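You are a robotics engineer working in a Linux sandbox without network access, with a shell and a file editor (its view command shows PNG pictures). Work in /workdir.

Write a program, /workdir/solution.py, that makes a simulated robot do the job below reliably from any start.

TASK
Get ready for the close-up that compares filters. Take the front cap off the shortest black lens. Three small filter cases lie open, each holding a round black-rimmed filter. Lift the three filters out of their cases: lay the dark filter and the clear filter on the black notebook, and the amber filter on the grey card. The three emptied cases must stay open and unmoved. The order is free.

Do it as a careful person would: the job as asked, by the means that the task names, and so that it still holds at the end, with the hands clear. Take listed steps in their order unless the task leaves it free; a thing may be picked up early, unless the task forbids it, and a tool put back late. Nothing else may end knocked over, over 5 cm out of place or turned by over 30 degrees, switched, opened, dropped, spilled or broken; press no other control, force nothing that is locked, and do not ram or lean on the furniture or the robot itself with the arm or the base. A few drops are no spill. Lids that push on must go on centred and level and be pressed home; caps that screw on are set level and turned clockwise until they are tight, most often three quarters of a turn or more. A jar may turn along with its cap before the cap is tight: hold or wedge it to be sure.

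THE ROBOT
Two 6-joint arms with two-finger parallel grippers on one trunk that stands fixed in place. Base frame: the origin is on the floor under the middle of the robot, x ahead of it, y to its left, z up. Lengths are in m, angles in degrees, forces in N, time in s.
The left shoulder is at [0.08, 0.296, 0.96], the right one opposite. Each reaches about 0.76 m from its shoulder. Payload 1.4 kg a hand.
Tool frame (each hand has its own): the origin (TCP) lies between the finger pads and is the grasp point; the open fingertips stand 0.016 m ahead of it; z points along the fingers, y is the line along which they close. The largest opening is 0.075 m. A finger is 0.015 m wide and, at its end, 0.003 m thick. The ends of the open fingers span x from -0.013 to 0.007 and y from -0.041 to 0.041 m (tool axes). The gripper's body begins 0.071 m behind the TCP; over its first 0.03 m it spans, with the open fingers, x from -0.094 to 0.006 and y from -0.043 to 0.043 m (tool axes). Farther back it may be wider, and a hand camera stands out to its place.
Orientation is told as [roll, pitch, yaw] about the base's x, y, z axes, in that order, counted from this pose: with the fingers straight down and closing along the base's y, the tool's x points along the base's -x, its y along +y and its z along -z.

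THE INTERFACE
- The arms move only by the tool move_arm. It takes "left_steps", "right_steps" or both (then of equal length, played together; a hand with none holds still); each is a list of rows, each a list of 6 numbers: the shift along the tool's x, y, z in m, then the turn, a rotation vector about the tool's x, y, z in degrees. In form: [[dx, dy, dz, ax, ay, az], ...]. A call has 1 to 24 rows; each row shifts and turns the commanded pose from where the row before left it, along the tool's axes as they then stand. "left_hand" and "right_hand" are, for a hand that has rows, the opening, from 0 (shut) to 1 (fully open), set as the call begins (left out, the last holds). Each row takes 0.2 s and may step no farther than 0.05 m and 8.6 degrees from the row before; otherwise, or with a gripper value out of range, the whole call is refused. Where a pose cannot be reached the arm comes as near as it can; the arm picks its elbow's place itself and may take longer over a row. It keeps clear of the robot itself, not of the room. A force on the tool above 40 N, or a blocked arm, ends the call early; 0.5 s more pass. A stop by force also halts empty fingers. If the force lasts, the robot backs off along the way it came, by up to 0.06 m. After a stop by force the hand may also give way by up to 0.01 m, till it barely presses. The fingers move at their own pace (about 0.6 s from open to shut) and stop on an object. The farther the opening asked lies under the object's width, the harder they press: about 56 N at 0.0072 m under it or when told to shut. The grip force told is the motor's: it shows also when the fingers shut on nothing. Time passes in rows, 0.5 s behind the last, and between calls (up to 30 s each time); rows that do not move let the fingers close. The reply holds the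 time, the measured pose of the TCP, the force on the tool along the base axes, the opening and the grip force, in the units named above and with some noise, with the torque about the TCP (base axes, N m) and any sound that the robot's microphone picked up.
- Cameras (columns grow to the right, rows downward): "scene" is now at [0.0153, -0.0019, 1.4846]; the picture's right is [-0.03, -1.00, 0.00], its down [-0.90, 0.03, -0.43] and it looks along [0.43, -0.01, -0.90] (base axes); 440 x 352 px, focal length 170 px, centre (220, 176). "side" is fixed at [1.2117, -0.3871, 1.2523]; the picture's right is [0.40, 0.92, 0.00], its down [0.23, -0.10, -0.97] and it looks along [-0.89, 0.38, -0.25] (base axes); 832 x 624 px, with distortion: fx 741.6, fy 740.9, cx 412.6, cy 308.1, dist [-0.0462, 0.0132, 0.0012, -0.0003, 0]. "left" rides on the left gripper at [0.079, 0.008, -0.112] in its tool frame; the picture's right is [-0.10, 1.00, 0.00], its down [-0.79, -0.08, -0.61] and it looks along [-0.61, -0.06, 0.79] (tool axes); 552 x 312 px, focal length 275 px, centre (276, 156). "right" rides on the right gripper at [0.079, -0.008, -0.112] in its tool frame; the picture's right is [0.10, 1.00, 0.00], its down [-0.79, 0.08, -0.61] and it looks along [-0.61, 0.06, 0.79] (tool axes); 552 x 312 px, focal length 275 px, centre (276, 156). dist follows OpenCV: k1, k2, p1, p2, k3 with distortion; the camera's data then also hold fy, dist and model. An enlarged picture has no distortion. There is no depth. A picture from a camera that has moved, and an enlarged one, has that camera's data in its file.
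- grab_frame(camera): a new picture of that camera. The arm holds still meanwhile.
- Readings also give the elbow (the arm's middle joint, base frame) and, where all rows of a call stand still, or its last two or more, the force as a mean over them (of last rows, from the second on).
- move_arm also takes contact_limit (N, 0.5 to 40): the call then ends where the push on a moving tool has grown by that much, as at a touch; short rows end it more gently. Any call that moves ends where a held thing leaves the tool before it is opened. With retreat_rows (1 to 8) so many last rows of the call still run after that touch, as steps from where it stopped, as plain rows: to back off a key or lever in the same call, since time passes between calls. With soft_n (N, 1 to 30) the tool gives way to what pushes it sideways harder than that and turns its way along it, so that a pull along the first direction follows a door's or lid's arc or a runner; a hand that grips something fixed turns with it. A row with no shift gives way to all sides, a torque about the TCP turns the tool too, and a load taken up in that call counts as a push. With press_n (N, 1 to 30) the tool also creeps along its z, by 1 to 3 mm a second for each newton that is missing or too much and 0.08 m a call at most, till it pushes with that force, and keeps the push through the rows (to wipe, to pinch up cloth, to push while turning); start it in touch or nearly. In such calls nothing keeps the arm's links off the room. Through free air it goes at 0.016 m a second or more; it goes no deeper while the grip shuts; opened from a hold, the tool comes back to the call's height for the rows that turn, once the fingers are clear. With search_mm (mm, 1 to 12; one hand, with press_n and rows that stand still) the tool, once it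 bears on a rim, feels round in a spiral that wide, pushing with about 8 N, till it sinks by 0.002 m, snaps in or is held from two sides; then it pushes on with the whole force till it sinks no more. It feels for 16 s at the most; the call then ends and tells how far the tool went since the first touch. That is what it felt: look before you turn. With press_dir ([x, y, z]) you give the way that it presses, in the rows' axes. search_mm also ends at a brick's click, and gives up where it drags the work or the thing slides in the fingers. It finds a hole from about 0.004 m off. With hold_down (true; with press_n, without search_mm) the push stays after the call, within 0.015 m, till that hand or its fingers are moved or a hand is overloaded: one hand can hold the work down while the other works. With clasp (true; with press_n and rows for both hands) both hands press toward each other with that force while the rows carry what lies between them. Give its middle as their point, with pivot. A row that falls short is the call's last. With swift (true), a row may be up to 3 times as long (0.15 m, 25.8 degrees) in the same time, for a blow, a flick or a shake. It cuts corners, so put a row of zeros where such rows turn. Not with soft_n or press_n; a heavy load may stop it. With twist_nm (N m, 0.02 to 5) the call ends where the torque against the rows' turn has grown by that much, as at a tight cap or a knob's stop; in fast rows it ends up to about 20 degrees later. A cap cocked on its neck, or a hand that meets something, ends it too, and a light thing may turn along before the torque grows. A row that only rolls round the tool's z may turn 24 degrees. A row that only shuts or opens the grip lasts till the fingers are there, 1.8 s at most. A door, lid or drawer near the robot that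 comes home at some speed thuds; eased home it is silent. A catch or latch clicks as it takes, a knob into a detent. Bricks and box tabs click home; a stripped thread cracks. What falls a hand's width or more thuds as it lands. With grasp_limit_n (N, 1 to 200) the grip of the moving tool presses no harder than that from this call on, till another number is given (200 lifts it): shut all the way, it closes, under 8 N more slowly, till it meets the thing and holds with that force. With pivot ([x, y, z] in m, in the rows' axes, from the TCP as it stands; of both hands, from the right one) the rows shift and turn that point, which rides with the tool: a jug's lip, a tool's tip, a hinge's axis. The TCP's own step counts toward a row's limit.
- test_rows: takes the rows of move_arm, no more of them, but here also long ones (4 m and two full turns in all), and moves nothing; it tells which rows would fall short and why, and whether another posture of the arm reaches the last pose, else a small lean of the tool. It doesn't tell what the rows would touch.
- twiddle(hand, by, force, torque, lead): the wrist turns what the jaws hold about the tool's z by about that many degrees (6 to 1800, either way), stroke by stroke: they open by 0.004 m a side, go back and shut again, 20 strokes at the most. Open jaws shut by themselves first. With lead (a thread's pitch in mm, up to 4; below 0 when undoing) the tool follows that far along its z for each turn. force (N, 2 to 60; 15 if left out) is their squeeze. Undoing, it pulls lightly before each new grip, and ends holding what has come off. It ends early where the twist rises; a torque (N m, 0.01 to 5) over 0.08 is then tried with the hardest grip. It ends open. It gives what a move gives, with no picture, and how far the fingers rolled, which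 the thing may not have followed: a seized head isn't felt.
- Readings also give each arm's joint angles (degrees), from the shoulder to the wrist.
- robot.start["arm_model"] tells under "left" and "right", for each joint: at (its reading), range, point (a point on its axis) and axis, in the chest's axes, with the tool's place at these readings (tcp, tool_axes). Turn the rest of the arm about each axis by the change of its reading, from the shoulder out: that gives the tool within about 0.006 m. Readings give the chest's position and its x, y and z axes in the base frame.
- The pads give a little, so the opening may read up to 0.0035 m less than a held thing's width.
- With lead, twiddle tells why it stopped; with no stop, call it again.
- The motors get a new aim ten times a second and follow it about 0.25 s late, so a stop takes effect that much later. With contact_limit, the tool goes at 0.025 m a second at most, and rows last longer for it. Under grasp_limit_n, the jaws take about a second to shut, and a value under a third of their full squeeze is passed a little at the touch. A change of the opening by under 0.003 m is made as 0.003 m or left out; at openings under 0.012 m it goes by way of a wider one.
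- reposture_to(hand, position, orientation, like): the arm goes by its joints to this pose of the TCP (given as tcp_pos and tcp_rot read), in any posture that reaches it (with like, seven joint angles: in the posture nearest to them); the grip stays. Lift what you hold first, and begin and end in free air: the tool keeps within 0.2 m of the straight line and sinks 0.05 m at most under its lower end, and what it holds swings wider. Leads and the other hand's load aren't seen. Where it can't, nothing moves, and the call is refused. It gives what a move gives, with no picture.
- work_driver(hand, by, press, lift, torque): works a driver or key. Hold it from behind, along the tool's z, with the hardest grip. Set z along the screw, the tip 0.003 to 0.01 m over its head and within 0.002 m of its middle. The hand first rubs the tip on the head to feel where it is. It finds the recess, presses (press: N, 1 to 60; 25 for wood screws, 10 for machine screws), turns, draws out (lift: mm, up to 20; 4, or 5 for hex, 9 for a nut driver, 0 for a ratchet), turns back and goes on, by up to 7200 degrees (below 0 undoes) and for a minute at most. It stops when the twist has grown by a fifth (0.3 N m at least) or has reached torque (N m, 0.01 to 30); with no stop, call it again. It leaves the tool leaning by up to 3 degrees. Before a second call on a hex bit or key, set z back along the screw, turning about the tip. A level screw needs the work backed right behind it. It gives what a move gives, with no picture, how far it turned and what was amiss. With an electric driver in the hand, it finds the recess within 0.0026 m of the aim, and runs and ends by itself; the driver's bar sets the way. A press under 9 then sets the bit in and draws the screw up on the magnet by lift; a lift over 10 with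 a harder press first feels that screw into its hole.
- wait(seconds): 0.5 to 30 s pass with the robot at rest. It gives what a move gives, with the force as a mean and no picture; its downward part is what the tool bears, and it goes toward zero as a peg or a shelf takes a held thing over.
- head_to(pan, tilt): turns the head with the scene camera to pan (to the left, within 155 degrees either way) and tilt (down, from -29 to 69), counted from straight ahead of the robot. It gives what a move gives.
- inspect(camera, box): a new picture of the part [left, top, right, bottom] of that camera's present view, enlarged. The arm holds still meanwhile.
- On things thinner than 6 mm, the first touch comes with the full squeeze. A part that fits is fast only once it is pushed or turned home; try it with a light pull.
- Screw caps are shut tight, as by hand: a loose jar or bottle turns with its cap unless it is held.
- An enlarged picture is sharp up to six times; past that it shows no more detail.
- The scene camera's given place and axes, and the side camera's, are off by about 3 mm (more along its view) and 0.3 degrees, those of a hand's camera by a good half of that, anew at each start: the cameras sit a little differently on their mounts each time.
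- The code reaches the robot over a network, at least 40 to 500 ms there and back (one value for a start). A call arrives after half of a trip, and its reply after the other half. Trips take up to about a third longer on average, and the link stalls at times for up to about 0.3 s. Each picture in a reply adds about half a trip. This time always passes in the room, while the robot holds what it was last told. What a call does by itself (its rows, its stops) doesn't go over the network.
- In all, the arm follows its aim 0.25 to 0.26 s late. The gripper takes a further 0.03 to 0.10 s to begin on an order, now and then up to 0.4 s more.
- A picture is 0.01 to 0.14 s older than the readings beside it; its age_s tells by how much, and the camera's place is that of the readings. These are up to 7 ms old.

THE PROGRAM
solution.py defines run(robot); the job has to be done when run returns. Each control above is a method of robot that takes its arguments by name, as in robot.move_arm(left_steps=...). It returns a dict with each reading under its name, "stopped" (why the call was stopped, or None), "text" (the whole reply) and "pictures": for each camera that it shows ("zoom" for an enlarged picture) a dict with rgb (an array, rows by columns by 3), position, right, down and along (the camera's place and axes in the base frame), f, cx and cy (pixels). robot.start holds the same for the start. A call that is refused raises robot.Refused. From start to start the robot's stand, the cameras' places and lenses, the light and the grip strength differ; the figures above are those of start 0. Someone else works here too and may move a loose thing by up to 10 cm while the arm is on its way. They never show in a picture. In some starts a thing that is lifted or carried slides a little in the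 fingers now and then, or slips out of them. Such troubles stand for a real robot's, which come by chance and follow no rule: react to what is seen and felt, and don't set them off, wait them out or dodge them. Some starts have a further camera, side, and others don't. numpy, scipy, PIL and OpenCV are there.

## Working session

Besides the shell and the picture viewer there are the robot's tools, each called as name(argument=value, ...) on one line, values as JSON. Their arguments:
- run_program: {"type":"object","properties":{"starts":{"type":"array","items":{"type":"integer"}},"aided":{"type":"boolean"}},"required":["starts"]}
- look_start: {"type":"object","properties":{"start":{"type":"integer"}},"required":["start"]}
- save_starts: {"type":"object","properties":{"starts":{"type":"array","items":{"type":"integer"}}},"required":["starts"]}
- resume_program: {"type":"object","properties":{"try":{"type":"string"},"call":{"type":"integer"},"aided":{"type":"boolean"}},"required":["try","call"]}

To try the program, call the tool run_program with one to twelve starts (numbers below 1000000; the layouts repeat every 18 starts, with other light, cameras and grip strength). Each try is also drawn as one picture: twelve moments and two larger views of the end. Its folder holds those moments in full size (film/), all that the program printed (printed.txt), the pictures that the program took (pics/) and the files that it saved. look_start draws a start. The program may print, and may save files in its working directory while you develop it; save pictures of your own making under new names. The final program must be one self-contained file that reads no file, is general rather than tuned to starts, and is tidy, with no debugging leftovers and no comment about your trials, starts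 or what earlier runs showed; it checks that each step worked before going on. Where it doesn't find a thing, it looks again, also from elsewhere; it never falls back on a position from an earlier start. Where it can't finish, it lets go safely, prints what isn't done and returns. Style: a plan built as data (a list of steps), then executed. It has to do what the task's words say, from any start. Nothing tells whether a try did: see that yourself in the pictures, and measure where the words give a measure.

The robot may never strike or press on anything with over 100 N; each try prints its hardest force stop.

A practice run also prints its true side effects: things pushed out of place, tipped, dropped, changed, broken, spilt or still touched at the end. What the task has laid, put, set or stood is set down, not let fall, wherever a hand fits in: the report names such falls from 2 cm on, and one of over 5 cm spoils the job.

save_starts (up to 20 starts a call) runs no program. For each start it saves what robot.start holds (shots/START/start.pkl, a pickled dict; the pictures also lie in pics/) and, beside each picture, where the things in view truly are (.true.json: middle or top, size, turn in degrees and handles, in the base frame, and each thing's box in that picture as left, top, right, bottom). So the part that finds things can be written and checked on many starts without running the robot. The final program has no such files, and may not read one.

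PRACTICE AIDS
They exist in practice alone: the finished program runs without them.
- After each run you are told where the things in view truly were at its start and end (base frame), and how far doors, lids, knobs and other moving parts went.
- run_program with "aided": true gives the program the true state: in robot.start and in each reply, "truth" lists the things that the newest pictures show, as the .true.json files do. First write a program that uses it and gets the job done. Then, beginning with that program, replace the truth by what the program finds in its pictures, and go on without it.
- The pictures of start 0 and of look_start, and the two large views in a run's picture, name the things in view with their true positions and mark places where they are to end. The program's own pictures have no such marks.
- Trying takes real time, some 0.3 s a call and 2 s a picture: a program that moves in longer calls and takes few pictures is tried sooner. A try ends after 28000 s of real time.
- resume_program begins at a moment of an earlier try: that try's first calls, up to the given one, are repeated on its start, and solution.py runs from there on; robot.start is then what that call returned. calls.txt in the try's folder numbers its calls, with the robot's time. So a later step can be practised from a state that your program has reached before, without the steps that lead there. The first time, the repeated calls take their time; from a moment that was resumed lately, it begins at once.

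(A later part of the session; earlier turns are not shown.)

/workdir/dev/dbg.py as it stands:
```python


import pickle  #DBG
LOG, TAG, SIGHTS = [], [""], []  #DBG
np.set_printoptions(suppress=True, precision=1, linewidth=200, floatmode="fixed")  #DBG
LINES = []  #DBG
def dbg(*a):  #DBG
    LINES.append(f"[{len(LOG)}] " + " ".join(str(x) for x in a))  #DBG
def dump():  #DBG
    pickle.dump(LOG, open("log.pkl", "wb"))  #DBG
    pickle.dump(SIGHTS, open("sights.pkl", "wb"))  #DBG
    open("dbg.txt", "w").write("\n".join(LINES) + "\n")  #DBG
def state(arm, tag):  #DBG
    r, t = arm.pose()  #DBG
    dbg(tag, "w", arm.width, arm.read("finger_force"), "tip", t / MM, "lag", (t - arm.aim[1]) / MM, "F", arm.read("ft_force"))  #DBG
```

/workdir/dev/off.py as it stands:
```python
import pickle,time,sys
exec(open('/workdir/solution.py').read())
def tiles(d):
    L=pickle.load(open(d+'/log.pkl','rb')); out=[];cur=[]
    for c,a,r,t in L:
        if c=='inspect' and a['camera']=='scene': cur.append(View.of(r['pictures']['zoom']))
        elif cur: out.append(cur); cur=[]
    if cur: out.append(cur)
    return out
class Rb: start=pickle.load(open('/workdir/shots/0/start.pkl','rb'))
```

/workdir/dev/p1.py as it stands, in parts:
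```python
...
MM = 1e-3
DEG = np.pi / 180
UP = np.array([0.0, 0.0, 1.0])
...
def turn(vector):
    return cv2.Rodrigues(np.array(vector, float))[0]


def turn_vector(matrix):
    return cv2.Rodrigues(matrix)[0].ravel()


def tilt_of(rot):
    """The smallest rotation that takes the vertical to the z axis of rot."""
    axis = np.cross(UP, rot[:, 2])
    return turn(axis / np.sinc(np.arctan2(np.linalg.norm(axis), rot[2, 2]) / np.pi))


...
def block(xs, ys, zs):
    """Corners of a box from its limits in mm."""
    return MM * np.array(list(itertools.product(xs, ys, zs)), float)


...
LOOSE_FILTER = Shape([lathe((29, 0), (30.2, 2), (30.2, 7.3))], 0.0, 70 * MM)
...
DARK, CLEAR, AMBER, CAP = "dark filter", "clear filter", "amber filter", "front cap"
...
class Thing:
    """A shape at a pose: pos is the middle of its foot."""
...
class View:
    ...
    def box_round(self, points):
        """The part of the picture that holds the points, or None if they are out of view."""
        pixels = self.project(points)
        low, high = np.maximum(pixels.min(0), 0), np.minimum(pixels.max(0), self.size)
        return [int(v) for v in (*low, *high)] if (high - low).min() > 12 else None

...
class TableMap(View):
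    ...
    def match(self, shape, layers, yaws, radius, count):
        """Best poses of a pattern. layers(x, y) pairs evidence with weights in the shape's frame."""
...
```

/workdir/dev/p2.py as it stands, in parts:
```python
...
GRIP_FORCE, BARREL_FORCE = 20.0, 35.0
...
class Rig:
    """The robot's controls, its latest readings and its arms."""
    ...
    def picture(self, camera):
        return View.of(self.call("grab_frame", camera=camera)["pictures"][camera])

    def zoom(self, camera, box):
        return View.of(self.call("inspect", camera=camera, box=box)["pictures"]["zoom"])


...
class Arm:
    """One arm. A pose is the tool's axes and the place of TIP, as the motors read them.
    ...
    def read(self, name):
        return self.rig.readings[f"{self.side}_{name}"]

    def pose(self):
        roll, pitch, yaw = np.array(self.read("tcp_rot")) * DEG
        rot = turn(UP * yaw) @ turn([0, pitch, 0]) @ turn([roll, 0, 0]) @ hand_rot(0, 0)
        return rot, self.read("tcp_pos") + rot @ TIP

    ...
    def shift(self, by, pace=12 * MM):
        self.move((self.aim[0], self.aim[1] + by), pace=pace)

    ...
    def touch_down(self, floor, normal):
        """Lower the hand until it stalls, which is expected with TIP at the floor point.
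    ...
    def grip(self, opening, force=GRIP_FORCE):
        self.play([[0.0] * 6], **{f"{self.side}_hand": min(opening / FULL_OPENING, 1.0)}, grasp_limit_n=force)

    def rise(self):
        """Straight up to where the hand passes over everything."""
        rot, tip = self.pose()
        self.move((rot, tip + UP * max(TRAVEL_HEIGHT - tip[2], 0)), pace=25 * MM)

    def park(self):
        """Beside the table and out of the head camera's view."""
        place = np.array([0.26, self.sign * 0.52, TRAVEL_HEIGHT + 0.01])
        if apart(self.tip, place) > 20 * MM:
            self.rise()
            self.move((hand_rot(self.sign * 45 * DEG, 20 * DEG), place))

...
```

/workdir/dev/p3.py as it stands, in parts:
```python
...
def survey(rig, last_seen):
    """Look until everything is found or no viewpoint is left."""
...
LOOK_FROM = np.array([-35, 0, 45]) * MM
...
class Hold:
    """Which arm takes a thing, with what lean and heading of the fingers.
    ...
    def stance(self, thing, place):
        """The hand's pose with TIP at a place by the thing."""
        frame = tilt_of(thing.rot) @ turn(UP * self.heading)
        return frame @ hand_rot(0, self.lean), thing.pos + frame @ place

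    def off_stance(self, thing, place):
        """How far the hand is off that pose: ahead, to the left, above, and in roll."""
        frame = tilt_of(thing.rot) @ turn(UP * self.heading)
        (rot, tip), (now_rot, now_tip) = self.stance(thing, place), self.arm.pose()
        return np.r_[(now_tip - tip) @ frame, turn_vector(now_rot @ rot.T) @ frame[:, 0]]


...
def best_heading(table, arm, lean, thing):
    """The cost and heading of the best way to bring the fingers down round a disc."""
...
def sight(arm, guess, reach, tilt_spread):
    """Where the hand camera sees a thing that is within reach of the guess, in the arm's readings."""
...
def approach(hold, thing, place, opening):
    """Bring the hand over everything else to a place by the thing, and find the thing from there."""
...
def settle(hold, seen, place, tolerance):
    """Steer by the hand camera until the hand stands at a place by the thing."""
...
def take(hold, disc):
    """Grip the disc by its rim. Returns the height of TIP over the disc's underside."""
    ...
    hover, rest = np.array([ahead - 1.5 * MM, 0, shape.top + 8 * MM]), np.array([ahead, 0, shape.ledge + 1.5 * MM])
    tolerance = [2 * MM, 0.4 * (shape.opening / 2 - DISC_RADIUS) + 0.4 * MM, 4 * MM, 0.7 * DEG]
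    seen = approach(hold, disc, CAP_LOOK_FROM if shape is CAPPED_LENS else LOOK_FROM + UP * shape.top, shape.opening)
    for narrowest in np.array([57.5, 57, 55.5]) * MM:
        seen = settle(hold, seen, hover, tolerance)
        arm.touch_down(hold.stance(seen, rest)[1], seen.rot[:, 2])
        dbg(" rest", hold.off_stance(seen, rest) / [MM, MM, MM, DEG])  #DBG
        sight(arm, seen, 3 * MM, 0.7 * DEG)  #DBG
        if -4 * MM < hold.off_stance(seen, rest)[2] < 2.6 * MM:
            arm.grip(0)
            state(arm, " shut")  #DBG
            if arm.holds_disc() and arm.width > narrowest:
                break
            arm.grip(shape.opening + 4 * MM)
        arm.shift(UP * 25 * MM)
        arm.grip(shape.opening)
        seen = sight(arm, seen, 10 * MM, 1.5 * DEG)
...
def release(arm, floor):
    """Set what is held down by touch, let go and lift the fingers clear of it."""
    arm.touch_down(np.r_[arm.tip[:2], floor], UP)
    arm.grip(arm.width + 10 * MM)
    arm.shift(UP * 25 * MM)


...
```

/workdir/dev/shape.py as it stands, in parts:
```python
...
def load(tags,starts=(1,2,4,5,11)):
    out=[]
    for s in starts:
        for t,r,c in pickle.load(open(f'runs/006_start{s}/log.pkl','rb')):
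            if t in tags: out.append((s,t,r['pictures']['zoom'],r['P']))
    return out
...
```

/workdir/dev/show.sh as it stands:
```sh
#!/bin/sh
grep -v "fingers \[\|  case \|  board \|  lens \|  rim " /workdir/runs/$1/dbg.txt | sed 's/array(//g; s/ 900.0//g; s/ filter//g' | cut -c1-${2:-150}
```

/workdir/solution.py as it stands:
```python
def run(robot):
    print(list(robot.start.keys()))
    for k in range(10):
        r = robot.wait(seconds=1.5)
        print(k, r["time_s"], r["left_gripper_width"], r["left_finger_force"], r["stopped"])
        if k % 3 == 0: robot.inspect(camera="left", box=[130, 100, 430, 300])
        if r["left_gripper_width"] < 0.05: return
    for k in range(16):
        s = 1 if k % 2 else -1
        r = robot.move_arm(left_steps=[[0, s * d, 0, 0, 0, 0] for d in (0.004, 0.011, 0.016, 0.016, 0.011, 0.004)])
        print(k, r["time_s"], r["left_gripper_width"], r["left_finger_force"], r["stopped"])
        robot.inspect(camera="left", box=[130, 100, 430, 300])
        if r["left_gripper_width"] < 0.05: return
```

View /tmp/m.png

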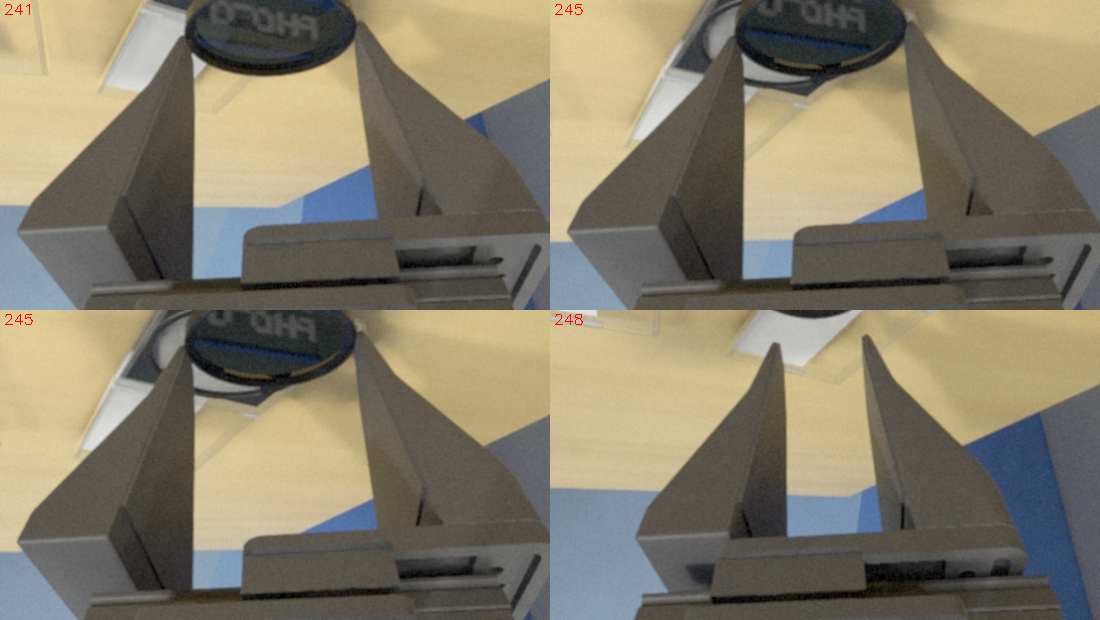

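```bash
cd /workdir; cat > dev/x4.py <<'E'

def run(robot):
    global GRIP_FORCE
    for side in ("left", "right"):
        robot.start["pictures"][side] = robot.grab_frame(camera=side)["pictures"][side]
    rig = Rig(robot)
    try:
        seen_at = {CAP: np.array([.497, -.04, .9])}
        for force in FORCES:
            Arm.grip.__defaults__ = (force,)
            for arm in rig.arms: arm.park()
            table = survey(rig, seen_at)
            disc = table.discs[AMBER]
            arm = rig.arms[1]
            lean = 28 * DEG
            hold = Hold(arm, lean, best_heading(table, arm, lean, disc)[1], arm.tilt, arm.offset)
            try:
                h = take(hold, disc)
                print("force", force, "width", arm.width, arm.read("finger_force"), "grip height", round(h / MM, 1))
                rot, tip = arm.pose(); _, _, _, _, _, pos, srot, _ = SIGHTS[-1]
                local = (pos - tip) @ rot, rot.T @ srot
                arm.shift(UP * 15 * MM)
                for k in range(14):
                    arm.shift(np.array([0, 0.04 * (1 if k % 2 else -1) * (0.5 if k == 0 else 1), 0]), pace=18 * MM)
                    rot, tip = arm.pose()
                    seen = sight(arm, Thing(LOOSE_FILTER, tip + rot @ local[0], rot @ local[1]), 4 * MM, 5 * DEG)
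                    local = (seen.pos - tip) @ rot, rot.T @ seen.rot
                    frame = turn(UP * hold.heading)
                    print(" ", k, rig.readings["time_s"], arm.width, (seen.pos - tip) @ frame / MM, turn_vector(tilt_of(seen.rot)) @ frame / DEG)
                release(arm, disc.pos[2] + hold.offset[2] + h)
            except Trouble as t:
                print("  trouble", t, rig.readings["time_s"])
                try: arm.grip(0.07)
                except Trouble: pass
    finally:
        dump()
FORCES = [20, 45, 10]
E
cat dev/p1.py dev/dbg.py dev/p2.py dev/p3.py dev/x4.py > solution.py; sed -n 196,203p runs/014_start5/calls.txt
```

```text
196 301.4 s move_arm
197 302.5 s head_to
198 302.6 s grab_frame
199 302.7 s inspect
200 302.8 s inspect
201 303.0 s inspect
202 309.5 s move_arm
203 314.5 s move_arm
```

resume_program(try="014_start5", call=196)

```text
start 5: the program ran to its end; ended at 483 s after 181 calls; force stops 0; side effects: filter nd58 was dropped, not set down; 58mm neutral density filter was let fall 8 cm into its place; picture: runs/016_start5/film.png
truly, at the start (base frame, m): standard prime lens middle [0.53, -0.12, 0.936], turned -90.0 degrees; 58mm neutral density filter middle [0.561, 0.36, 0.907], turned 115.0 degrees; notebook middle [0.54, 0.1, 0.906], turned -90.0 degrees; 58mm UV filter middle [0.56, 0.26, 0.907], turned 55.0 degrees; 58mm warming filter middle [0.56, -0.22, 0.907], turned 115.0 degrees; plastic grey card middle [0.54, -0.34, 0.901], turned -90.0 degrees; 58mm UV filter case middle [0.56, 0.26, 0.904], turned 90.0 degrees; 58mm neutral density filter case middle [0.56, 0.36, 0.904], turned 90.0 degrees; 58mm warming filter case middle [0.56, -0.22, 0.904], turned 90.0 degrees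; standard prime rear cap middle [0.53, -0.12, 0.907], turned -90.0 degrees; standard lens focus ring middle [0.53, -0.12, 0.949], turned to 0.0 degrees (shut 0.0, open 110.0); standard prime front cap middle [0.53, -0.12, 0.965], turned -90.0 degrees; 58mm UV filter case lid middle [0.639, 0.26, 0.905], turned to 175.0 degrees (shut 0.0, open 175.0); 58mm neutral density filter case lid middle [0.639, 0.36, 0.905], turned to 175.0 degrees (shut 0.0, open 175.0); 58mm warming filter case lid middle [0.639, -0.22, 0.905], turned to 175.0 degrees (shut 0.0, open 175.0)
truly, at the end (base frame, m): standard prime lens middle [0.529, -0.119, 0.936], turned -91.0 degrees; 58mm neutral density filter middle [0.535, 0.107, 0.916], turned 40.0 degrees; notebook middle [0.54, 0.1, 0.906], turned -90.0 degrees; 58mm UV filter middle [0.559, 0.254, 0.909], turned 40.0 degrees; 58mm warming filter middle [0.564, -0.332, 0.905], turned 64.0 degrees; plastic grey card middle [0.57, -0.337, 0.901], turned -91.0 degrees; 58mm warming filter case middle [0.559, -0.218, 0.904], turned 88.0 degrees; 58mm warming filter case lid middle [0.638, -0.22, 0.905], turned to 175.0 degrees (shut 0.0, open 175.0); standard lens focus ring middle [0.529, -0.119, 0.949], turned to 1.8 degrees (shut 0.0, open 110.0); standard prime rear cap middle [0.529, -0.119, 0.907], turned -91.0 degrees; standard prime front cap middle [0.492, -0.064, 0.904], turned -176.0 degrees; 77mm polarizing filter case lid middle [0.861, -0.155, 0.923], turned to -0.0 degrees (shut 0.0, open 175.0); 77mm polarizer ring middle [0.861, -0.155, 0.92], turned to -0.0 degrees (shut 0.0, open 360.0); 77mm polarizing filter middle [0.862, -0.155, 0.916], turned -56.0 degrees; 77mm polarizing filter case middle [0.863, -0.155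, 0.914], turned -71.0 degrees; wide lens zoom ring middle [0.893, -0.479, 0.935], turned to 0.0 degrees (shut 0.0, open 60.0)
truly, parts that move: standard lens focus ring turns from 0 (shut) to 110 (open) degrees: 0 at the start, 0 to 1.8 on the way, 1.8 at the end; 58mm UV filter case lid turns from 0 (shut) to 175 (open) degrees: 175 at the start, 175 to 175 on the way, 175 at the end; 58mm neutral density filter case lid turns from 0 (shut) to 175 (open) degrees: 175 at the start, 175 to 175 on the way, 175 at the end; 58mm warming filter case lid turns from 0 (shut) to 175 (open) degrees: 175 at the start, 175 to 175 on the way, 175 at the end; 58mm polarizing filter case lid turns from 0 (shut) to 175 (open) degrees: -0 at the start, -0 to -0 on the way, -0 at the end; 58mm polarizer ring turns from 0 (shut) to 360 (open) degrees: 0 at the start, 0 to 0 on the way, 0 at the end; 77mm polarizing filter case lid turns from 0 (shut) to 175 (open) degrees: -0 at the start, -0 to -0 on the way, -0 at the end; 77mm polarizer ring turns from 0 (shut) to 360 (open) degrees: -0 at the start, -0 to -0 on the way, -0 at the end
  trouble the fingers do not close on its rim 357.0
  trouble the fingers do not close on its rim 417.8
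  trouble the fingers do not close on its rim 482.2
```

```bash
cd /workdir; dev/show.sh 016_start5 130 | head -64
```

```text
[7] SURVEY {'dark': ([543.3, 106.9, 913.0]), True), 'clear': ([564.8, 259.4,]), False), 'amber': ([ 539.1, -338.8,  902.0]), True)
[10]   sight [ 539.1 -331.7  896.9] [ 0.7  1.5 -0.0] 0.69
[12]   sight [ 539.9 -334.3  897.0] [ 0.2  1.1 -0.0] 0.7
[12]  hover [0.3 2.1 9.8 0.4]
[14]   sight [ 539.5 -334.5  897.1] [ 0.1  1.2 -0.0] 0.75
[14]  hover [1.0 0.8 3.0 0.1]
[15]    down 13.2 w 0.0704 0.0 tip [ 537.2 -333.7  911.9] lag [ 0.0 -1.7  7.4] F [-0.4, -0.6, 1.6]
[16]    down 9.0 w 0.0704 0.0 tip [ 537.0 -333.8  907.7] lag [-0.1 -1.8  6.2] F [0.4, 0.7, 1.8]
[17]    down 7.4 w 0.0704 0.0 tip [ 538.2 -333.8  906.0] lag [ 1.1 -1.9  7.5] F [0.0, -0.5, 1.4]
[18]    down 3.5 w 0.0704 0.1 tip [ 537.6 -333.4  902.1] lag [ 0.5 -1.5  6.6] F [1.8, -0.4, 1.7]
[19]    down 3.3 w 0.0704 0.0 tip [ 539.4 -333.5  902.0] lag [ 2.4 -1.6  9.4] F [2.1, -0.4, 4.2]
[20]    down 2.7 w 0.0704 0.0 tip [ 541.5 -333.3  901.3] lag [ 5.6 -1.4 11.8] F [-6.5, -1.0, 2.1]
[21]  rest [4.0 1.4 3.9 0.2]
[22]   sight [ 545.5 -334.4  897.8] [-0.3  1.3 -0.0] 0.69
[25]   sight [ 545.6 -333.9  897.5] [-0.2  0.9 -0.0] 0.73
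[27]   sight [ 544.8 -333.9  896.5] [-0.1  0.8 -0.0] 0.74
[27]  hover [ 3.1 -1.4 23.1 -0.1]
[29]   sight [ 545.0 -334.1  897.0] [ 0.1  1.0 -0.0] 0.7
[29]  hover [ 0.5 -1.1  0.8 -0.4]
[30]    down 11.4 w 0.0704 0.1 tip [ 541.8 -334.2  910.0] lag [-0.4 -1.8  5.9] F [0.4, -1.6, 0.4]
[31]    down 9.5 w 0.0704 0.0 tip [ 542.8 -334.2  908.1] lag [ 0.6 -1.8  7.0] F [-0.1, 0.0, 1.5]
[32]    down 5.0 w 0.0704 0.1 tip [ 540.8 -333.5  903.5] lag [-0.7 -1.1  5.5] F [0.4, -1.2, 1.7]
[33]    down 3.7 w 0.0704 0.0 tip [ 542.7 -333.5  902.3] lag [ 0.6 -1.1  7.2] F [0.4, -0.8, 1.9]
[34]    down 3.6 w 0.0704 0.0 tip [ 545.1 -333.6  902.1] lag [ 3.8 -1.2 10.0] F [3.2, -1.6, 4.3]
[35]    down 3.4 w 0.0704 0.1 tip [ 545.2 -333.7  901.9] lag [ 6.0 -1.5 12.8] F [4.7, -1.5, 4.6]
[36]  rest [ 1.6  0.1  4.0 -0.3]
[37]   sight [ 548.8 -334.5  897.4] [-0.2  1.1 -0.0] 0.72
[40]   sight [ 547.8 -334.0  897.5] [ 0.2  0.9 -0.0] 0.65
[42]   sight [ 547.6 -333.5  896.8] [ 0.0  0.8 -0.0] 0.72
[42]  hover [ 2.2 -1.4 20.9  0.0]
[44]   sight [ 547.7 -333.9  896.9] [ 0.1  1.0 -0.0] 0.66
[44]  hover [ 1.2 -0.4  2.8  0.1]
[45]    down 13.5 w 0.0704 0.1 tip [ 545.9 -334.0  912.0] lag [ 1.0 -1.3  6.2] F [-0.7, -0.7, 2.3]
[46]    down 9.8 w 0.0704 0.1 tip [ 545.4 -334.2  908.3] lag [ 0.5 -1.5  5.5] F [0.5, -1.0, 1.6]
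[47]    down 7.1 w 0.0704 0.2 tip [ 545.1 -334.2  905.6] lag [ 0.3 -1.5  5.8] F [0.2, -0.1, 1.8]
[48]    down 3.8 w 0.0704 0.0 tip [ 544.6 -333.9  902.3] lag [-0.2 -1.2  5.5] F [0.1, -0.5, 1.8]
[49]    down 3.6 w 0.0704 0.1 tip [ 546.2 -334.1  902.0] lag [ 1.5 -1.4  8.2] F [0.6, -0.6, 2.5]
[50]    down 3.1 w 0.0704 0.1 tip [ 547.3 -333.9  901.5] lag [ 4.0 -1.3 10.7] F [1.3, -0.5, 4.1]
[51]    down 2.9 w 0.0703 0.0 tip [ 547.5 -334.6  901.3] lag [ 6.0 -2.1 13.5] F [5.9, -0.3, 5.1]
[52]  rest [ 1.4 -0.8  3.7  0.2]
[53]   sight [ 551.0 -334.4  897.4] [-0.2  1.1 -0.0] 0.7
[56]   sight [ 550.4 -334.1  897.4] [-0.0  0.9 -0.0] 0.71
[64] SURVEY {'dark': ([543.3, 106.9, 913.0]), True), 'clear': ([564.8, 259.4,]), False), 'amber': ([ 549.1, -338.8,  902.0]), True
[67]   sight [ 551.0 -330.8  895.9] [ 0.5  0.8 -0.0] 0.68
[69]   sight [ 550.8 -333.5  896.4] [ 0.2  0.7 -0.0] 0.71
[69]  hover [-0.5  3.2 13.0  0.1]
[71]   sight [ 551.0 -334.2  896.8] [-0.1  0.8 -0.0] 0.66
[71]  hover [1.2 2.7 0.8 0.3]
[73]   sight [ 550.5 -334.0  897.0] [-0.1  1.0 -0.0] 0.74
[73]  hover [ 0.3  0.1 -0.9  0.1]
[74]    down 9.2 w 0.0704 0.0 tip [ 547.9 -334.0  907.7] lag [ 0.9 -0.7  5.0] F [0.3, 0.1, 2.0]
[75]    down 5.4 w 0.0704 0.0 tip [ 547.3 -333.6  903.9] lag [ 0.4 -0.3  4.2] F [0.4, -0.2, 1.7]
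[76]    down 3.8 w 0.0704 0.1 tip [ 548.2 -333.7  902.3] lag [ 1.3 -0.3  5.6] F [5.3, -1.6, 2.6]
[77]    down 3.3 w 0.0704 0.0 tip [ 549.4 -334.3  901.8] lag [ 2.5 -0.9  8.2] F [5.9, -0.4, 3.2]
[78]    down 3.2 w 0.0704 0.0 tip [ 550.3 -333.7  901.7] lag [ 5.2 -0.5 11.0] F [3.5, 0.5, 5.3]
[79]    down 2.9 w 0.0704 0.0 tip [ 550.3 -333.7  901.4] lag [ 7.2 -0.5 13.6] F [-3.2, -1.0, 3.0]
[80]  rest [1.7 0.5 4.0 0.1]
[81]   sight [ 554.8 -334.3  897.1] [-0.4  0.9 -0.0] 0.74
[84]   sight [ 553.6 -334.0  897.2] [ 0.0  0.8 -0.0] 0.69
[86]   sight [ 553.3 -333.2  896.7] [ 0.0  0.9 -0.0] 0.74
[86]  hover [ 1.8 -1.0 16.7 -0.1]
[88]   sight [ 553.0 -333.4  897.4] [-0.0  1.2 -0.0] 0.68
[88]  hover [ 0.4 -0.6  1.6 -0.0]
[89]    down 12.2 w 0.0704 0.1 tip [ 550.1 -333.8  911.2] lag [ 0.2 -1.4  4.3] F [0.8, -0.5, 1.4]
```

```bash
cd /workdir; cat dev/ov.py; python dev/ov.py runs/016_start5 0 2 3
```

```text
# overlay of logged sightings: python3 dev/ov.py RUN idx...
exec(open('/workdir/dev/off.py').read())
S=pickle.load(open(sys.argv[1]+'/sights.pkl','rb')); L=pickle.load(open(sys.argv[1]+'/log.pkl','rb'))
ims=[]
for k,eye,pts,nrm,on_black,pos,rot,sup in S:
    if str(k) not in sys.argv[2:] and sys.argv[2]!='all': continue
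    v=View.of(L[k-1][2]['pictures']['zoom']); v.eye=eye
    im=np.ascontiguousarray((255*(v.rgb/255)**.6).astype(np.uint8)[...,::-1])
    for p in v.project(pts): cv2.circle(im,tuple(int(round(x)) for x in p),1,(0,0,255),-1)
    cv2.putText(im,f'{k} {sup:.2f}',(3,14),0,.5,(255,0,0),1); ims.append(im)
if len(ims)%2: ims.append(ims[0]*0)
cv2.imwrite('/tmp/m.png',np.vstack([np.hstack(ims[i:i+2]) for i in range(0,len(ims),2)]))Traceback (most recent call last):
  File "/workdir/dev/ov.py", line 12, in <module>
    cv2.imwrite('/tmp/m.png',np.vstack([np.hstack(ims[i:i+2]) for i in range(0,len(ims),2)]))
                             ~~~~~~~~~^^^^^^^^^^^^^^^^^^^^^^^^^^^^^^^^^^^^^^^^^^^^^^^^^^^^^^
    return _nx.concatenate(arrs, 0, dtype=dtype, casting=casting)
           ~~~~~~~~~~~~~~~^^^^^^^^^^^^^^^^^^^^^^^^^^^^^^^^^^^^^^^
ValueError: need at least one array to concatenate
```

View /tmp/m.png

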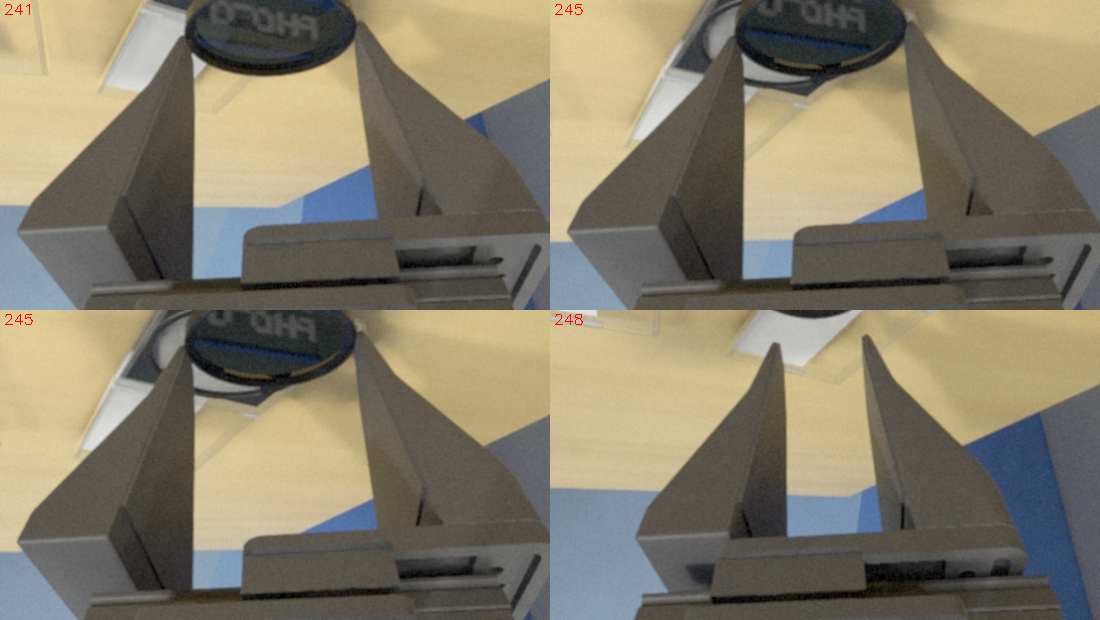

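```bash
cd /workdir; python dev/ov.py runs/016_start5 14 22
```

```text
(no output)
```

View /tmp/m.png

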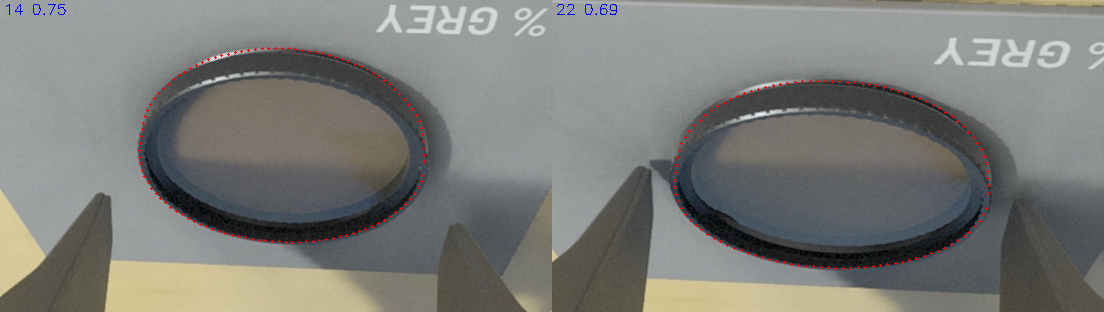

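```bash
cd /workdir; for r in 016_start5 014_start0 014_start2 014_start4 014_start5 014_start6 014_start7 013_start1 013_start3; do python - $r <<'E'
import sys,re,pickle,numpy as np
np.set_printoptions(suppress=True,precision=1)
d=sys.argv[1]; L=pickle.load(open(f'runs/{d}/log.pkl','rb')); out={'left':[],'right':[]}
for l in open(f'runs/{d}/dbg.txt'):
    m=re.match(r'\[(\d+)\]\s+fingers \[(.*)\] (\S+)',l)
    if m: out[L[int(m[1])-1][1]['camera']].append([*map(float,m[2].split()),float(m[3])*10])
for k,v in out.items():
    if v: v=np.array(v); print(d,k,len(v),np.median(v,0),v.std(0))
E
done; python - <<'E'
import json
t=json.load(open('/workdir/shots/0/pics/'+sorted(__import__('os').listdir('/workdir/shots/0/pics'))[2]))
print(str(t)[:1500])
E
```

```text
016_start5 right 42 [-0.7  0.4  1.4  6.8] [0.2 0.2 0.2 1.2]
014_start0 left 15 [-0.3  1.3  0.1  8.5] [0.3 0.3 0.3 1.1]
014_start0 right 8 [ 1.5  1.1 -0.2  8.2] [0.9 0.3 0.9 1.8]
014_start2 left 51 [ 1.3  1.  -3.1  7.2] [0.7 0.4 1.3 1.4]
014_start2 right 8 [ 1.1  0.1 -1.9  7.6] [1.4 0.3 0.5 2. ]
014_start4 left 16 [0.3 0.2 0.5 8. ] [0.2 0.3 0.3 1. ]
014_start4 right 14 [ 0.8  0.2 -0.5  7.8] [0.4 0.2 0.4 0.9]
014_start5 left 28 [-0.2  0.3  1.3  7.9] [1.3 0.5 0.7 1.7]
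014_start5 right 10 [-0.8  0.2  1.6  7.7] [0.3 0.2 0.2 1.4]
014_start6 left 13 [-0.1 -1.1  0.2  8.7] [0.4 0.4 0.2 1.3]
014_start6 right 8 [0.2 0.2 1.9 7.8] [0.2 0.3 0.4 1.2]
014_start7 left 27 [ 2.2  0.9 -1.1  8.2] [0.6 0.5 0.9 1.2]
014_start7 right 10 [ 1.6  0.  -0.3  8.5] [0.2 0.2 0.3 0.8]
013_start1 left 14 [-1.6 -1.5  1.4  8.8] [0.3 0.2 0.1 0.9]
013_start1 right 8 [-2.5  0.1  3.   8.5] [1.4 0.3 1.1 1.5]
013_start3 left 16 [ 1.8  0.4 -0.5  9. ] [0.7 0.3 0.6 1.5]
013_start3 right 9 [-0.2  1.1  1.5  8.7] [0.2 0.6 0.2 1.2]
{'time_s': 0.0, 'things': [{'name': 'standard prime lens', 'centre': [0.48, -0.12, 0.936], 'size': [0.074, 0.074, 0.055], 'yaw': -90.0, 'tilt': 0, 'foot_top_z': [0.908, 0.963]}, {'name': '58mm neutral density filter', 'centre': [0.511, 0.36, 0.907], 'size': [0.06, 0.06, 0.007], 'yaw': 115.0, 'tilt': 0, 'foot_top_z': [0.903, 0.91]}, {'name': 'notebook', 'centre': [0.49, 0.1, 0.906], 'size': [0.155, 0.21, 0.013], 'yaw': -90.0, 'tilt': 0, 'foot_top_z': [0.9, 0.913], 'box': [0, 293, 138, 312]}, {'name': '58mm UV filter', 'centre': [0.51, 0.26, 0.907], 'size': [0.06, 0.06, 0.007], 'yaw': 55.0, 'tilt': 0, 'foot_top_z': [0.903, 0.91]}, {'name': '58mm warming filter', 'centre': [0.51, -0.22, 0.907], 'size': [0.06, 0.06, 0.007], 'yaw': 115.0, 'tilt': 0, 'foot_top_z': [0.903, 0.91]}, {'name': 'plastic grey card', 'centre': [0.49, -0.34, 0.901], 'size': [0.13, 0.1, 0.002], 'yaw': -90.0, 'tilt': 0, 'foot_top_z': [0.9, 0.902]}, {'name': '58mm UV filter case', 'centre': [0.51, 0.26, 0.904], 'size': [0.071, 0.078, 0.007], 'yaw': 90.0, 'tilt': 0, 'foot_top_z': [0.9, 0.907]}, {'name': '58mm warming filter case', 'centre': [0.51, -0.22, 0.904], 'size': [0.071, 0.078, 0.007], 'yaw': 90.0, 'tilt': 0, 'foot_top_z': [0.9, 0.907]}, {'name': 'standard prime rear cap', 'centre':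 [0.48, -0.12, 0.907], 'size': [0.067, 0.067, 0.014], 'yaw': -90.0, 'tilt': 0, 'foot_top_z': [0.9, 0.914]}, {'name': 'standard lens focus ring', 'centre': [0.48, -0.12, 0.949], 'handles': [[0.48, -0.12, 0.949]], 'moves': 'turn
```

```bash
cd /workdir; sed 's/if -4 \* MM < hold.off_stance(seen, rest)\[2\] < 2.6 \* MM:/if True:/' dev/p3.py > /tmp/p3.py; cat dev/p1.py dev/dbg.py dev/p2.py /tmp/p3.py dev/x4.py > solution.py
```

```text
(no output)
```

resume_program(try="014_start5", call=196)

```text
start 5: the program ran to its end; ended at 539 s after 229 calls; force stops 0; side effects: filter nd58 on the floor; filter nd58 was dropped, not set down; picture: runs/017_start5/film.png
truly, at the start (base frame, m): standard prime lens middle [0.53, -0.12, 0.936], turned -90.0 degrees; 58mm neutral density filter middle [0.561, 0.36, 0.907], turned 115.0 degrees; notebook middle [0.54, 0.1, 0.906], turned -90.0 degrees; 58mm UV filter middle [0.56, 0.26, 0.907], turned 55.0 degrees; 58mm warming filter middle [0.56, -0.22, 0.907], turned 115.0 degrees; plastic grey card middle [0.54, -0.34, 0.901], turned -90.0 degrees; 58mm UV filter case middle [0.56, 0.26, 0.904], turned 90.0 degrees; 58mm neutral density filter case middle [0.56, 0.36, 0.904], turned 90.0 degrees; 58mm warming filter case middle [0.56, -0.22, 0.904], turned 90.0 degrees; standard prime rear cap middle [0.53, -0.12, 0.907], turned -90.0 degrees; standard lens focus ring middle [0.53, -0.12, 0.949], turned to 0.0 degrees (shut 0.0, open 110.0); standard prime front cap middle [0.53, -0.12, 0.965], turned -90.0 degrees; 58mm UV filter case lid middle [0.639, 0.26, 0.905], turned to 175.0 degrees (shut 0.0, open 175.0); 58mm neutral density filter case lid middle [0.639, 0.36, 0.905], turned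 to 175.0 degrees (shut 0.0, open 175.0); 58mm warming filter case lid middle [0.639, -0.22, 0.905], turned to 175.0 degrees (shut 0.0, open 175.0)
truly, at the end (base frame, m): standard prime lens middle [0.529, -0.119, 0.936], turned -91.0 degrees; 58mm neutral density filter middle [0.249, 1.0, 0.003], turned 81.0 degrees; notebook middle [0.54, 0.1, 0.906], turned -90.0 degrees; 58mm UV filter middle [0.559, 0.254, 0.909], turned 40.0 degrees; 58mm warming filter middle [0.529, -0.272, 0.908], turned 64.0 degrees; plastic grey card middle [0.547, -0.342, 0.901], turned -91.0 degrees; 58mm warming filter case middle [0.564, -0.215, 0.904], turned 88.0 degrees; 58mm warming filter case lid middle [0.642, -0.217, 0.905], turned to 175.0 degrees (shut 0.0, open 175.0); standard lens focus ring middle [0.529, -0.119, 0.949], turned to 1.8 degrees (shut 0.0, open 110.0); standard prime rear cap middle [0.529, -0.119, 0.907], turned -91.0 degrees; standard prime front cap middle [0.492, -0.064, 0.904], turned -176.0 degrees; 77mm polarizing filter case lid middle [0.861, -0.155, 0.923], turned to -0.0 degrees (shut 0.0, open 175.0); 77mm polarizer ring middle [0.861, -0.155, 0.92], turned to -0.0 degrees (shut 0.0, open 360.0); 77mm polarizing filter middle [0.862, -0.155, 0.916], turned -56.0 degrees; 77mm polarizing filter case middle [0.863, -0.155, 0.914], turned -71.0 degrees; 58mm neutral density filter case middle [0.586, 0.374, 0.904], turned 77.0 degrees
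truly, parts that move: standard lens focus ring turns from 0 (shut) to 110 (open) degrees: 0 at the start, 0 to 1.8 on the way, 1.8 at the end; 58mm UV filter case lid turns from 0 (shut) to 175 (open) degrees: 175 at the start, 175 to 175 on the way, 175 at the end; 58mm neutral density filter case lid turns from 0 (shut) to 175 (open) degrees: 175 at the start, 175 to 175 on the way, 175 at the end; 58mm warming filter case lid turns from 0 (shut) to 175 (open) degrees: 175 at the start, 175 to 175 on the way, 175 at the end; 58mm polarizing filter case lid turns from 0 (shut) to 175 (open) degrees: -0 at the start, -0 to -0 on the way, -0 at the end; 58mm polarizer ring turns from 0 (shut) to 360 (open) degrees: 0 at the start, 0 to 0 on the way, 0 at the end; 77mm polarizing filter case lid turns from 0 (shut) to 175 (open) degrees: -0 at the start, -0 to -0 on the way, -0 at the end; 77mm polarizer ring turns from 0 (shut) to 360 (open) degrees: -0 at the start, -0 to -0 on the way, -0 at the end
force 20 width 0.0588 16.3 grip height 5.4
  0 348.9 0.0588 [ 4.4  0.2 -4.9] [-0.2  1.4  0.0]
  1 350.5 0.0588 [ 4.1  0.6 -4.5] [0.2 1.6 0.0]
  2 352.1 0.0588 [ 5.3  0.2 -5.4] [-0.4  1.2 -0.0]
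  3 353.7 0.0588 [ 3.6  0.3 -4.5] [0.2 1.8 0.0]
  4 355.3 0.0588 [ 2.8  0.0 -4.0] [ 0.2  2.0 -0.0]
  5 357.0 0.0588 [ 2.6  0.8 -3.6] [0.7 2.2 0.0]
  6 358.6 0.0588 [ 1.7  0.2 -3.2] [0.8 2.2 0.0]
  7 360.3 0.0588 [ 2.5  0.6 -3.8] [0.5 2.3 0.0]
  8 361.9 0.0588 [ 3.9  0.7 -4.4] [-0.1  1.7 -0.0]
  9 363.5 0.0588 [ 2.4  0.0 -3.7] [0.7 2.1 0.0]
  10 365.1 0.0588 [ 2.3 -0.0 -3.3] [0.5 2.3 0.0]
  11 366.6 0.0588 [ 2.3  0.3 -3.8] [1.0 2.0 0.0]
  12 368.2 0.0588 [ 3.6  0.1 -4.4] [ 0.1  1.7 -0.0]
  13 370.4 0.0588 [ 4.1  0.3 -4.8] [-0.3  1.6  0.0]
force 45 width 0.0583 41.5 grip height 5.0
  0 428.3 0.0583 [ 3.2  0.1 -4.1] [0.3 2.0 0.0]
  1 430.1 0.0583 [ 2.5 -0.1 -3.4] [1.2 2.1 0.0]
  2 431.6 0.0583 [ 3.2  0.1 -3.7] [0.3 2.1 0.0]
  3 433.2 0.0583 [ 2.6  0.5 -3.3] [1.2 2.2 0.0]
  4 434.8 0.0583 [ 3.1  0.1 -4.0] [0.4 1.8 0.0]
  5 436.4 0.0583 [ 2.4  0.3 -3.3] [1.1 2.1 0.0]
  6 438.1 0.0583 [ 3.2  0.1 -3.8] [0.5 2.0 0.0]
  7 439.6 0.0583 [ 2.7  0.3 -3.4] [1.1 2.1 0.0]
  8 441.2 0.0583 [ 3.0  0.3 -3.9] [0.3 1.9 0.0]
  9 442.8 0.0583 [ 2.7  0.3 -3.4] [1.2 2.0 0.0]
  10 444.4 0.0583 [ 3.2 -0.0 -3.6] [0.3 1.9 0.0]
  11 446.0 0.0583 [ 2.6  0.1 -3.3] [1.2 2.0 0.0]
  12 447.6 0.0583 [ 3.1 -0.2 -3.7] [ 0.3  2.1 -0.0]
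  13 449.2 0.0583 [ 2.5  0.5 -3.3] [ 1.3  2.0 -0.0]
force 10 width 0.0592 12.5 grip height 2.8
  0 508.1 0.0591 [ 4.4  0.3 -3.0] [-0.9  3.0  0.0]
  1 509.6 0.0591 [ 4.8  0.4 -2.7] [-0.1  2.3  0.0]
  2 511.2 0.0591 [ 4.4  0.3 -3.0] [-0.8  2.8 -0.0]
  3 512.8 0.0591 [ 4.4  0.6 -2.6] [0.0 2.3 0.0]
  4 514.4 0.0591 [ 4.2  0.1 -2.8] [-0.6  2.5  0.0]
  5 516.0 0.0591 [ 4.3  0.5 -2.9] [-0.2  2.5  0.0]
  6 517.5 0.0591 [ 4.7  0.3 -3.0] [-0.7  2.5 -0.0]
  7 519.2 0.0591 [ 4.8  0.3 -3.0] [0.1 2.0 0.0]
  8 520.8 0.0591 [ 4.4  0.3 -2.6] [-0.6  2.5  0.0]
  9 522.4 0.0591 [ 4.4  0.3 -2.9] [-0.1  2.3 -0.0]
  10 524.0 0.0591 [ 4.5  0.1 -2.7] [-0.6  2.7  0.0]
  11 525.6 0.0591 [ 4.7  0.3 -3.0] [0.1 2.3 0.0]
  12 527.2 0.0591 [ 4.1  0.1 -2.5] [-0.5  2.8  0.0]
  13 528.8 0.0591 [ 4.6  0.5 -2.9] [0.0 2.2 0.0]
```

```bash
cd /workdir; python - <<'E'
import pickle,cv2,numpy as np
L=pickle.load(open('runs/014_start0/log.pkl','rb'))
ims=[]
for i in (92,96):
    p=L[i][2]['pictures']; print(i,L[i][0],list(p))
    a=list(p.values())[0]['rgb'][...,::-1]; ims.append(cv2.resize((255*(a/255.)**.7).astype(np.uint8),None,fx=2,fy=2,interpolation=cv2.INTER_CUBIC))
cv2.imwrite('/tmp/m.png',np.vstack(ims))
E
```

```text
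92 inspect ['zoom']
96 grab_frame ['right']
```

View /tmp/m.png

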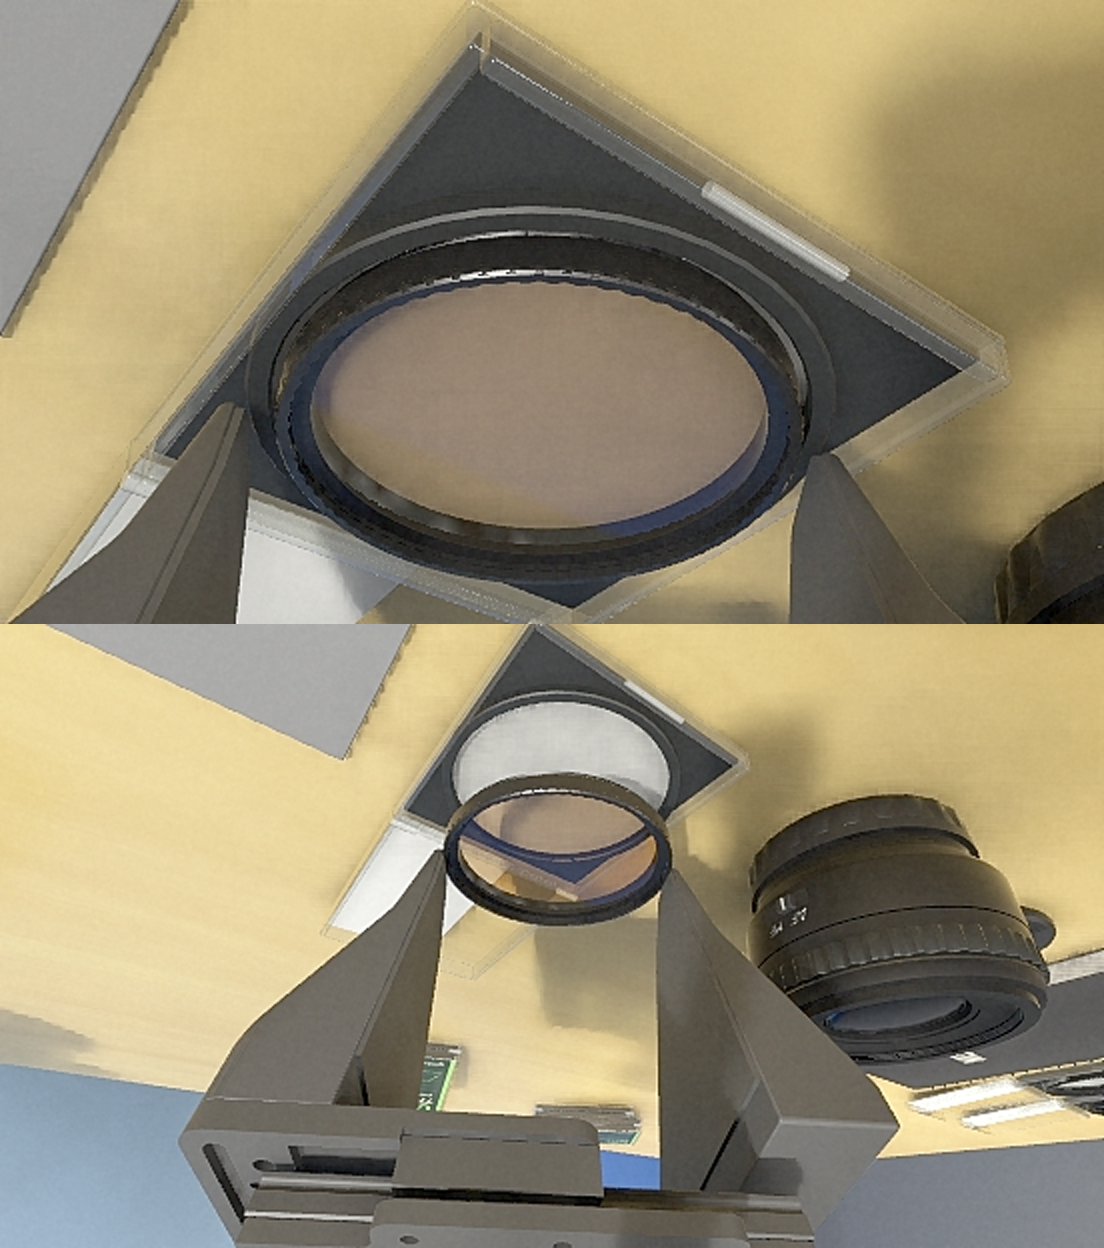

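```bash
cd /workdir; cat > dev/x5.py <<'E'

def run(robot):
    rig = Rig(robot)
    try:
        for arm in rig.arms: arm.park()
        table = survey(rig, {})
        disc = table.discs[AMBER]; arm = rig.arms[1]
        box = rig.picture("side").box_round(disc.pos + block((-45, 45), (-55, 55), (0, 25)))
        relax = Arm.relax
        for lean, heading in ((24, 22), (28, 45)):
            hold = Hold(arm, lean * DEG, heading * DEG, arm.tilt, arm.offset)
            seen = approach(hold, disc, LOOK_FROM + UP * 0.01, 0.066)
            for opening in (57, 63, 66, 74):
                arm.grip(opening * MM)
                hover, rest = np.array([-3, 0, 18.3]) * MM, np.array([-1.5, 0, 11.8 if opening == 57 else 8]) * MM
                seen = settle(hold, seen, hover, [2 * MM, 0.8 * MM, 4 * MM, 0.7 * DEG])
                Arm.relax = lambda self: None
                arm.touch_down(hold.stance(seen, rest)[1], seen.rot[:, 2])
                z0 = arm.tip[2]; s0 = sight(arm, seen, 3 * MM, 0.7 * DEG); o0 = hold.off_stance(s0, np.zeros(3)) / [MM, MM, MM, DEG]
                rig.zoom("side", box)
                Arm.relax = relax; arm.relax()
                z1 = arm.tip[2]; s1 = sight(arm, seen, 3 * MM, 0.7 * DEG); o1 = hold.off_stance(s1, np.zeros(3)) / [MM, MM, MM, DEG]
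                rig.zoom("side", box)
                print(len(LOG), lean, heading, round(arm.width / MM, 1), "pressed", round(z0 / MM, 1), o0, "relaxed", round(z1 / MM, 1), o1, "case", s1.pos / MM)
                arm.shift(UP * 22 * MM)
                seen = sight(arm, s1, 6 * MM, 1.5 * DEG)
            arm.rise()
    finally:
        dump()
E
cat dev/p1.py dev/dbg.py dev/p2.py dev/p3.py dev/x5.py > solution.py
```

```text
(no output)
```

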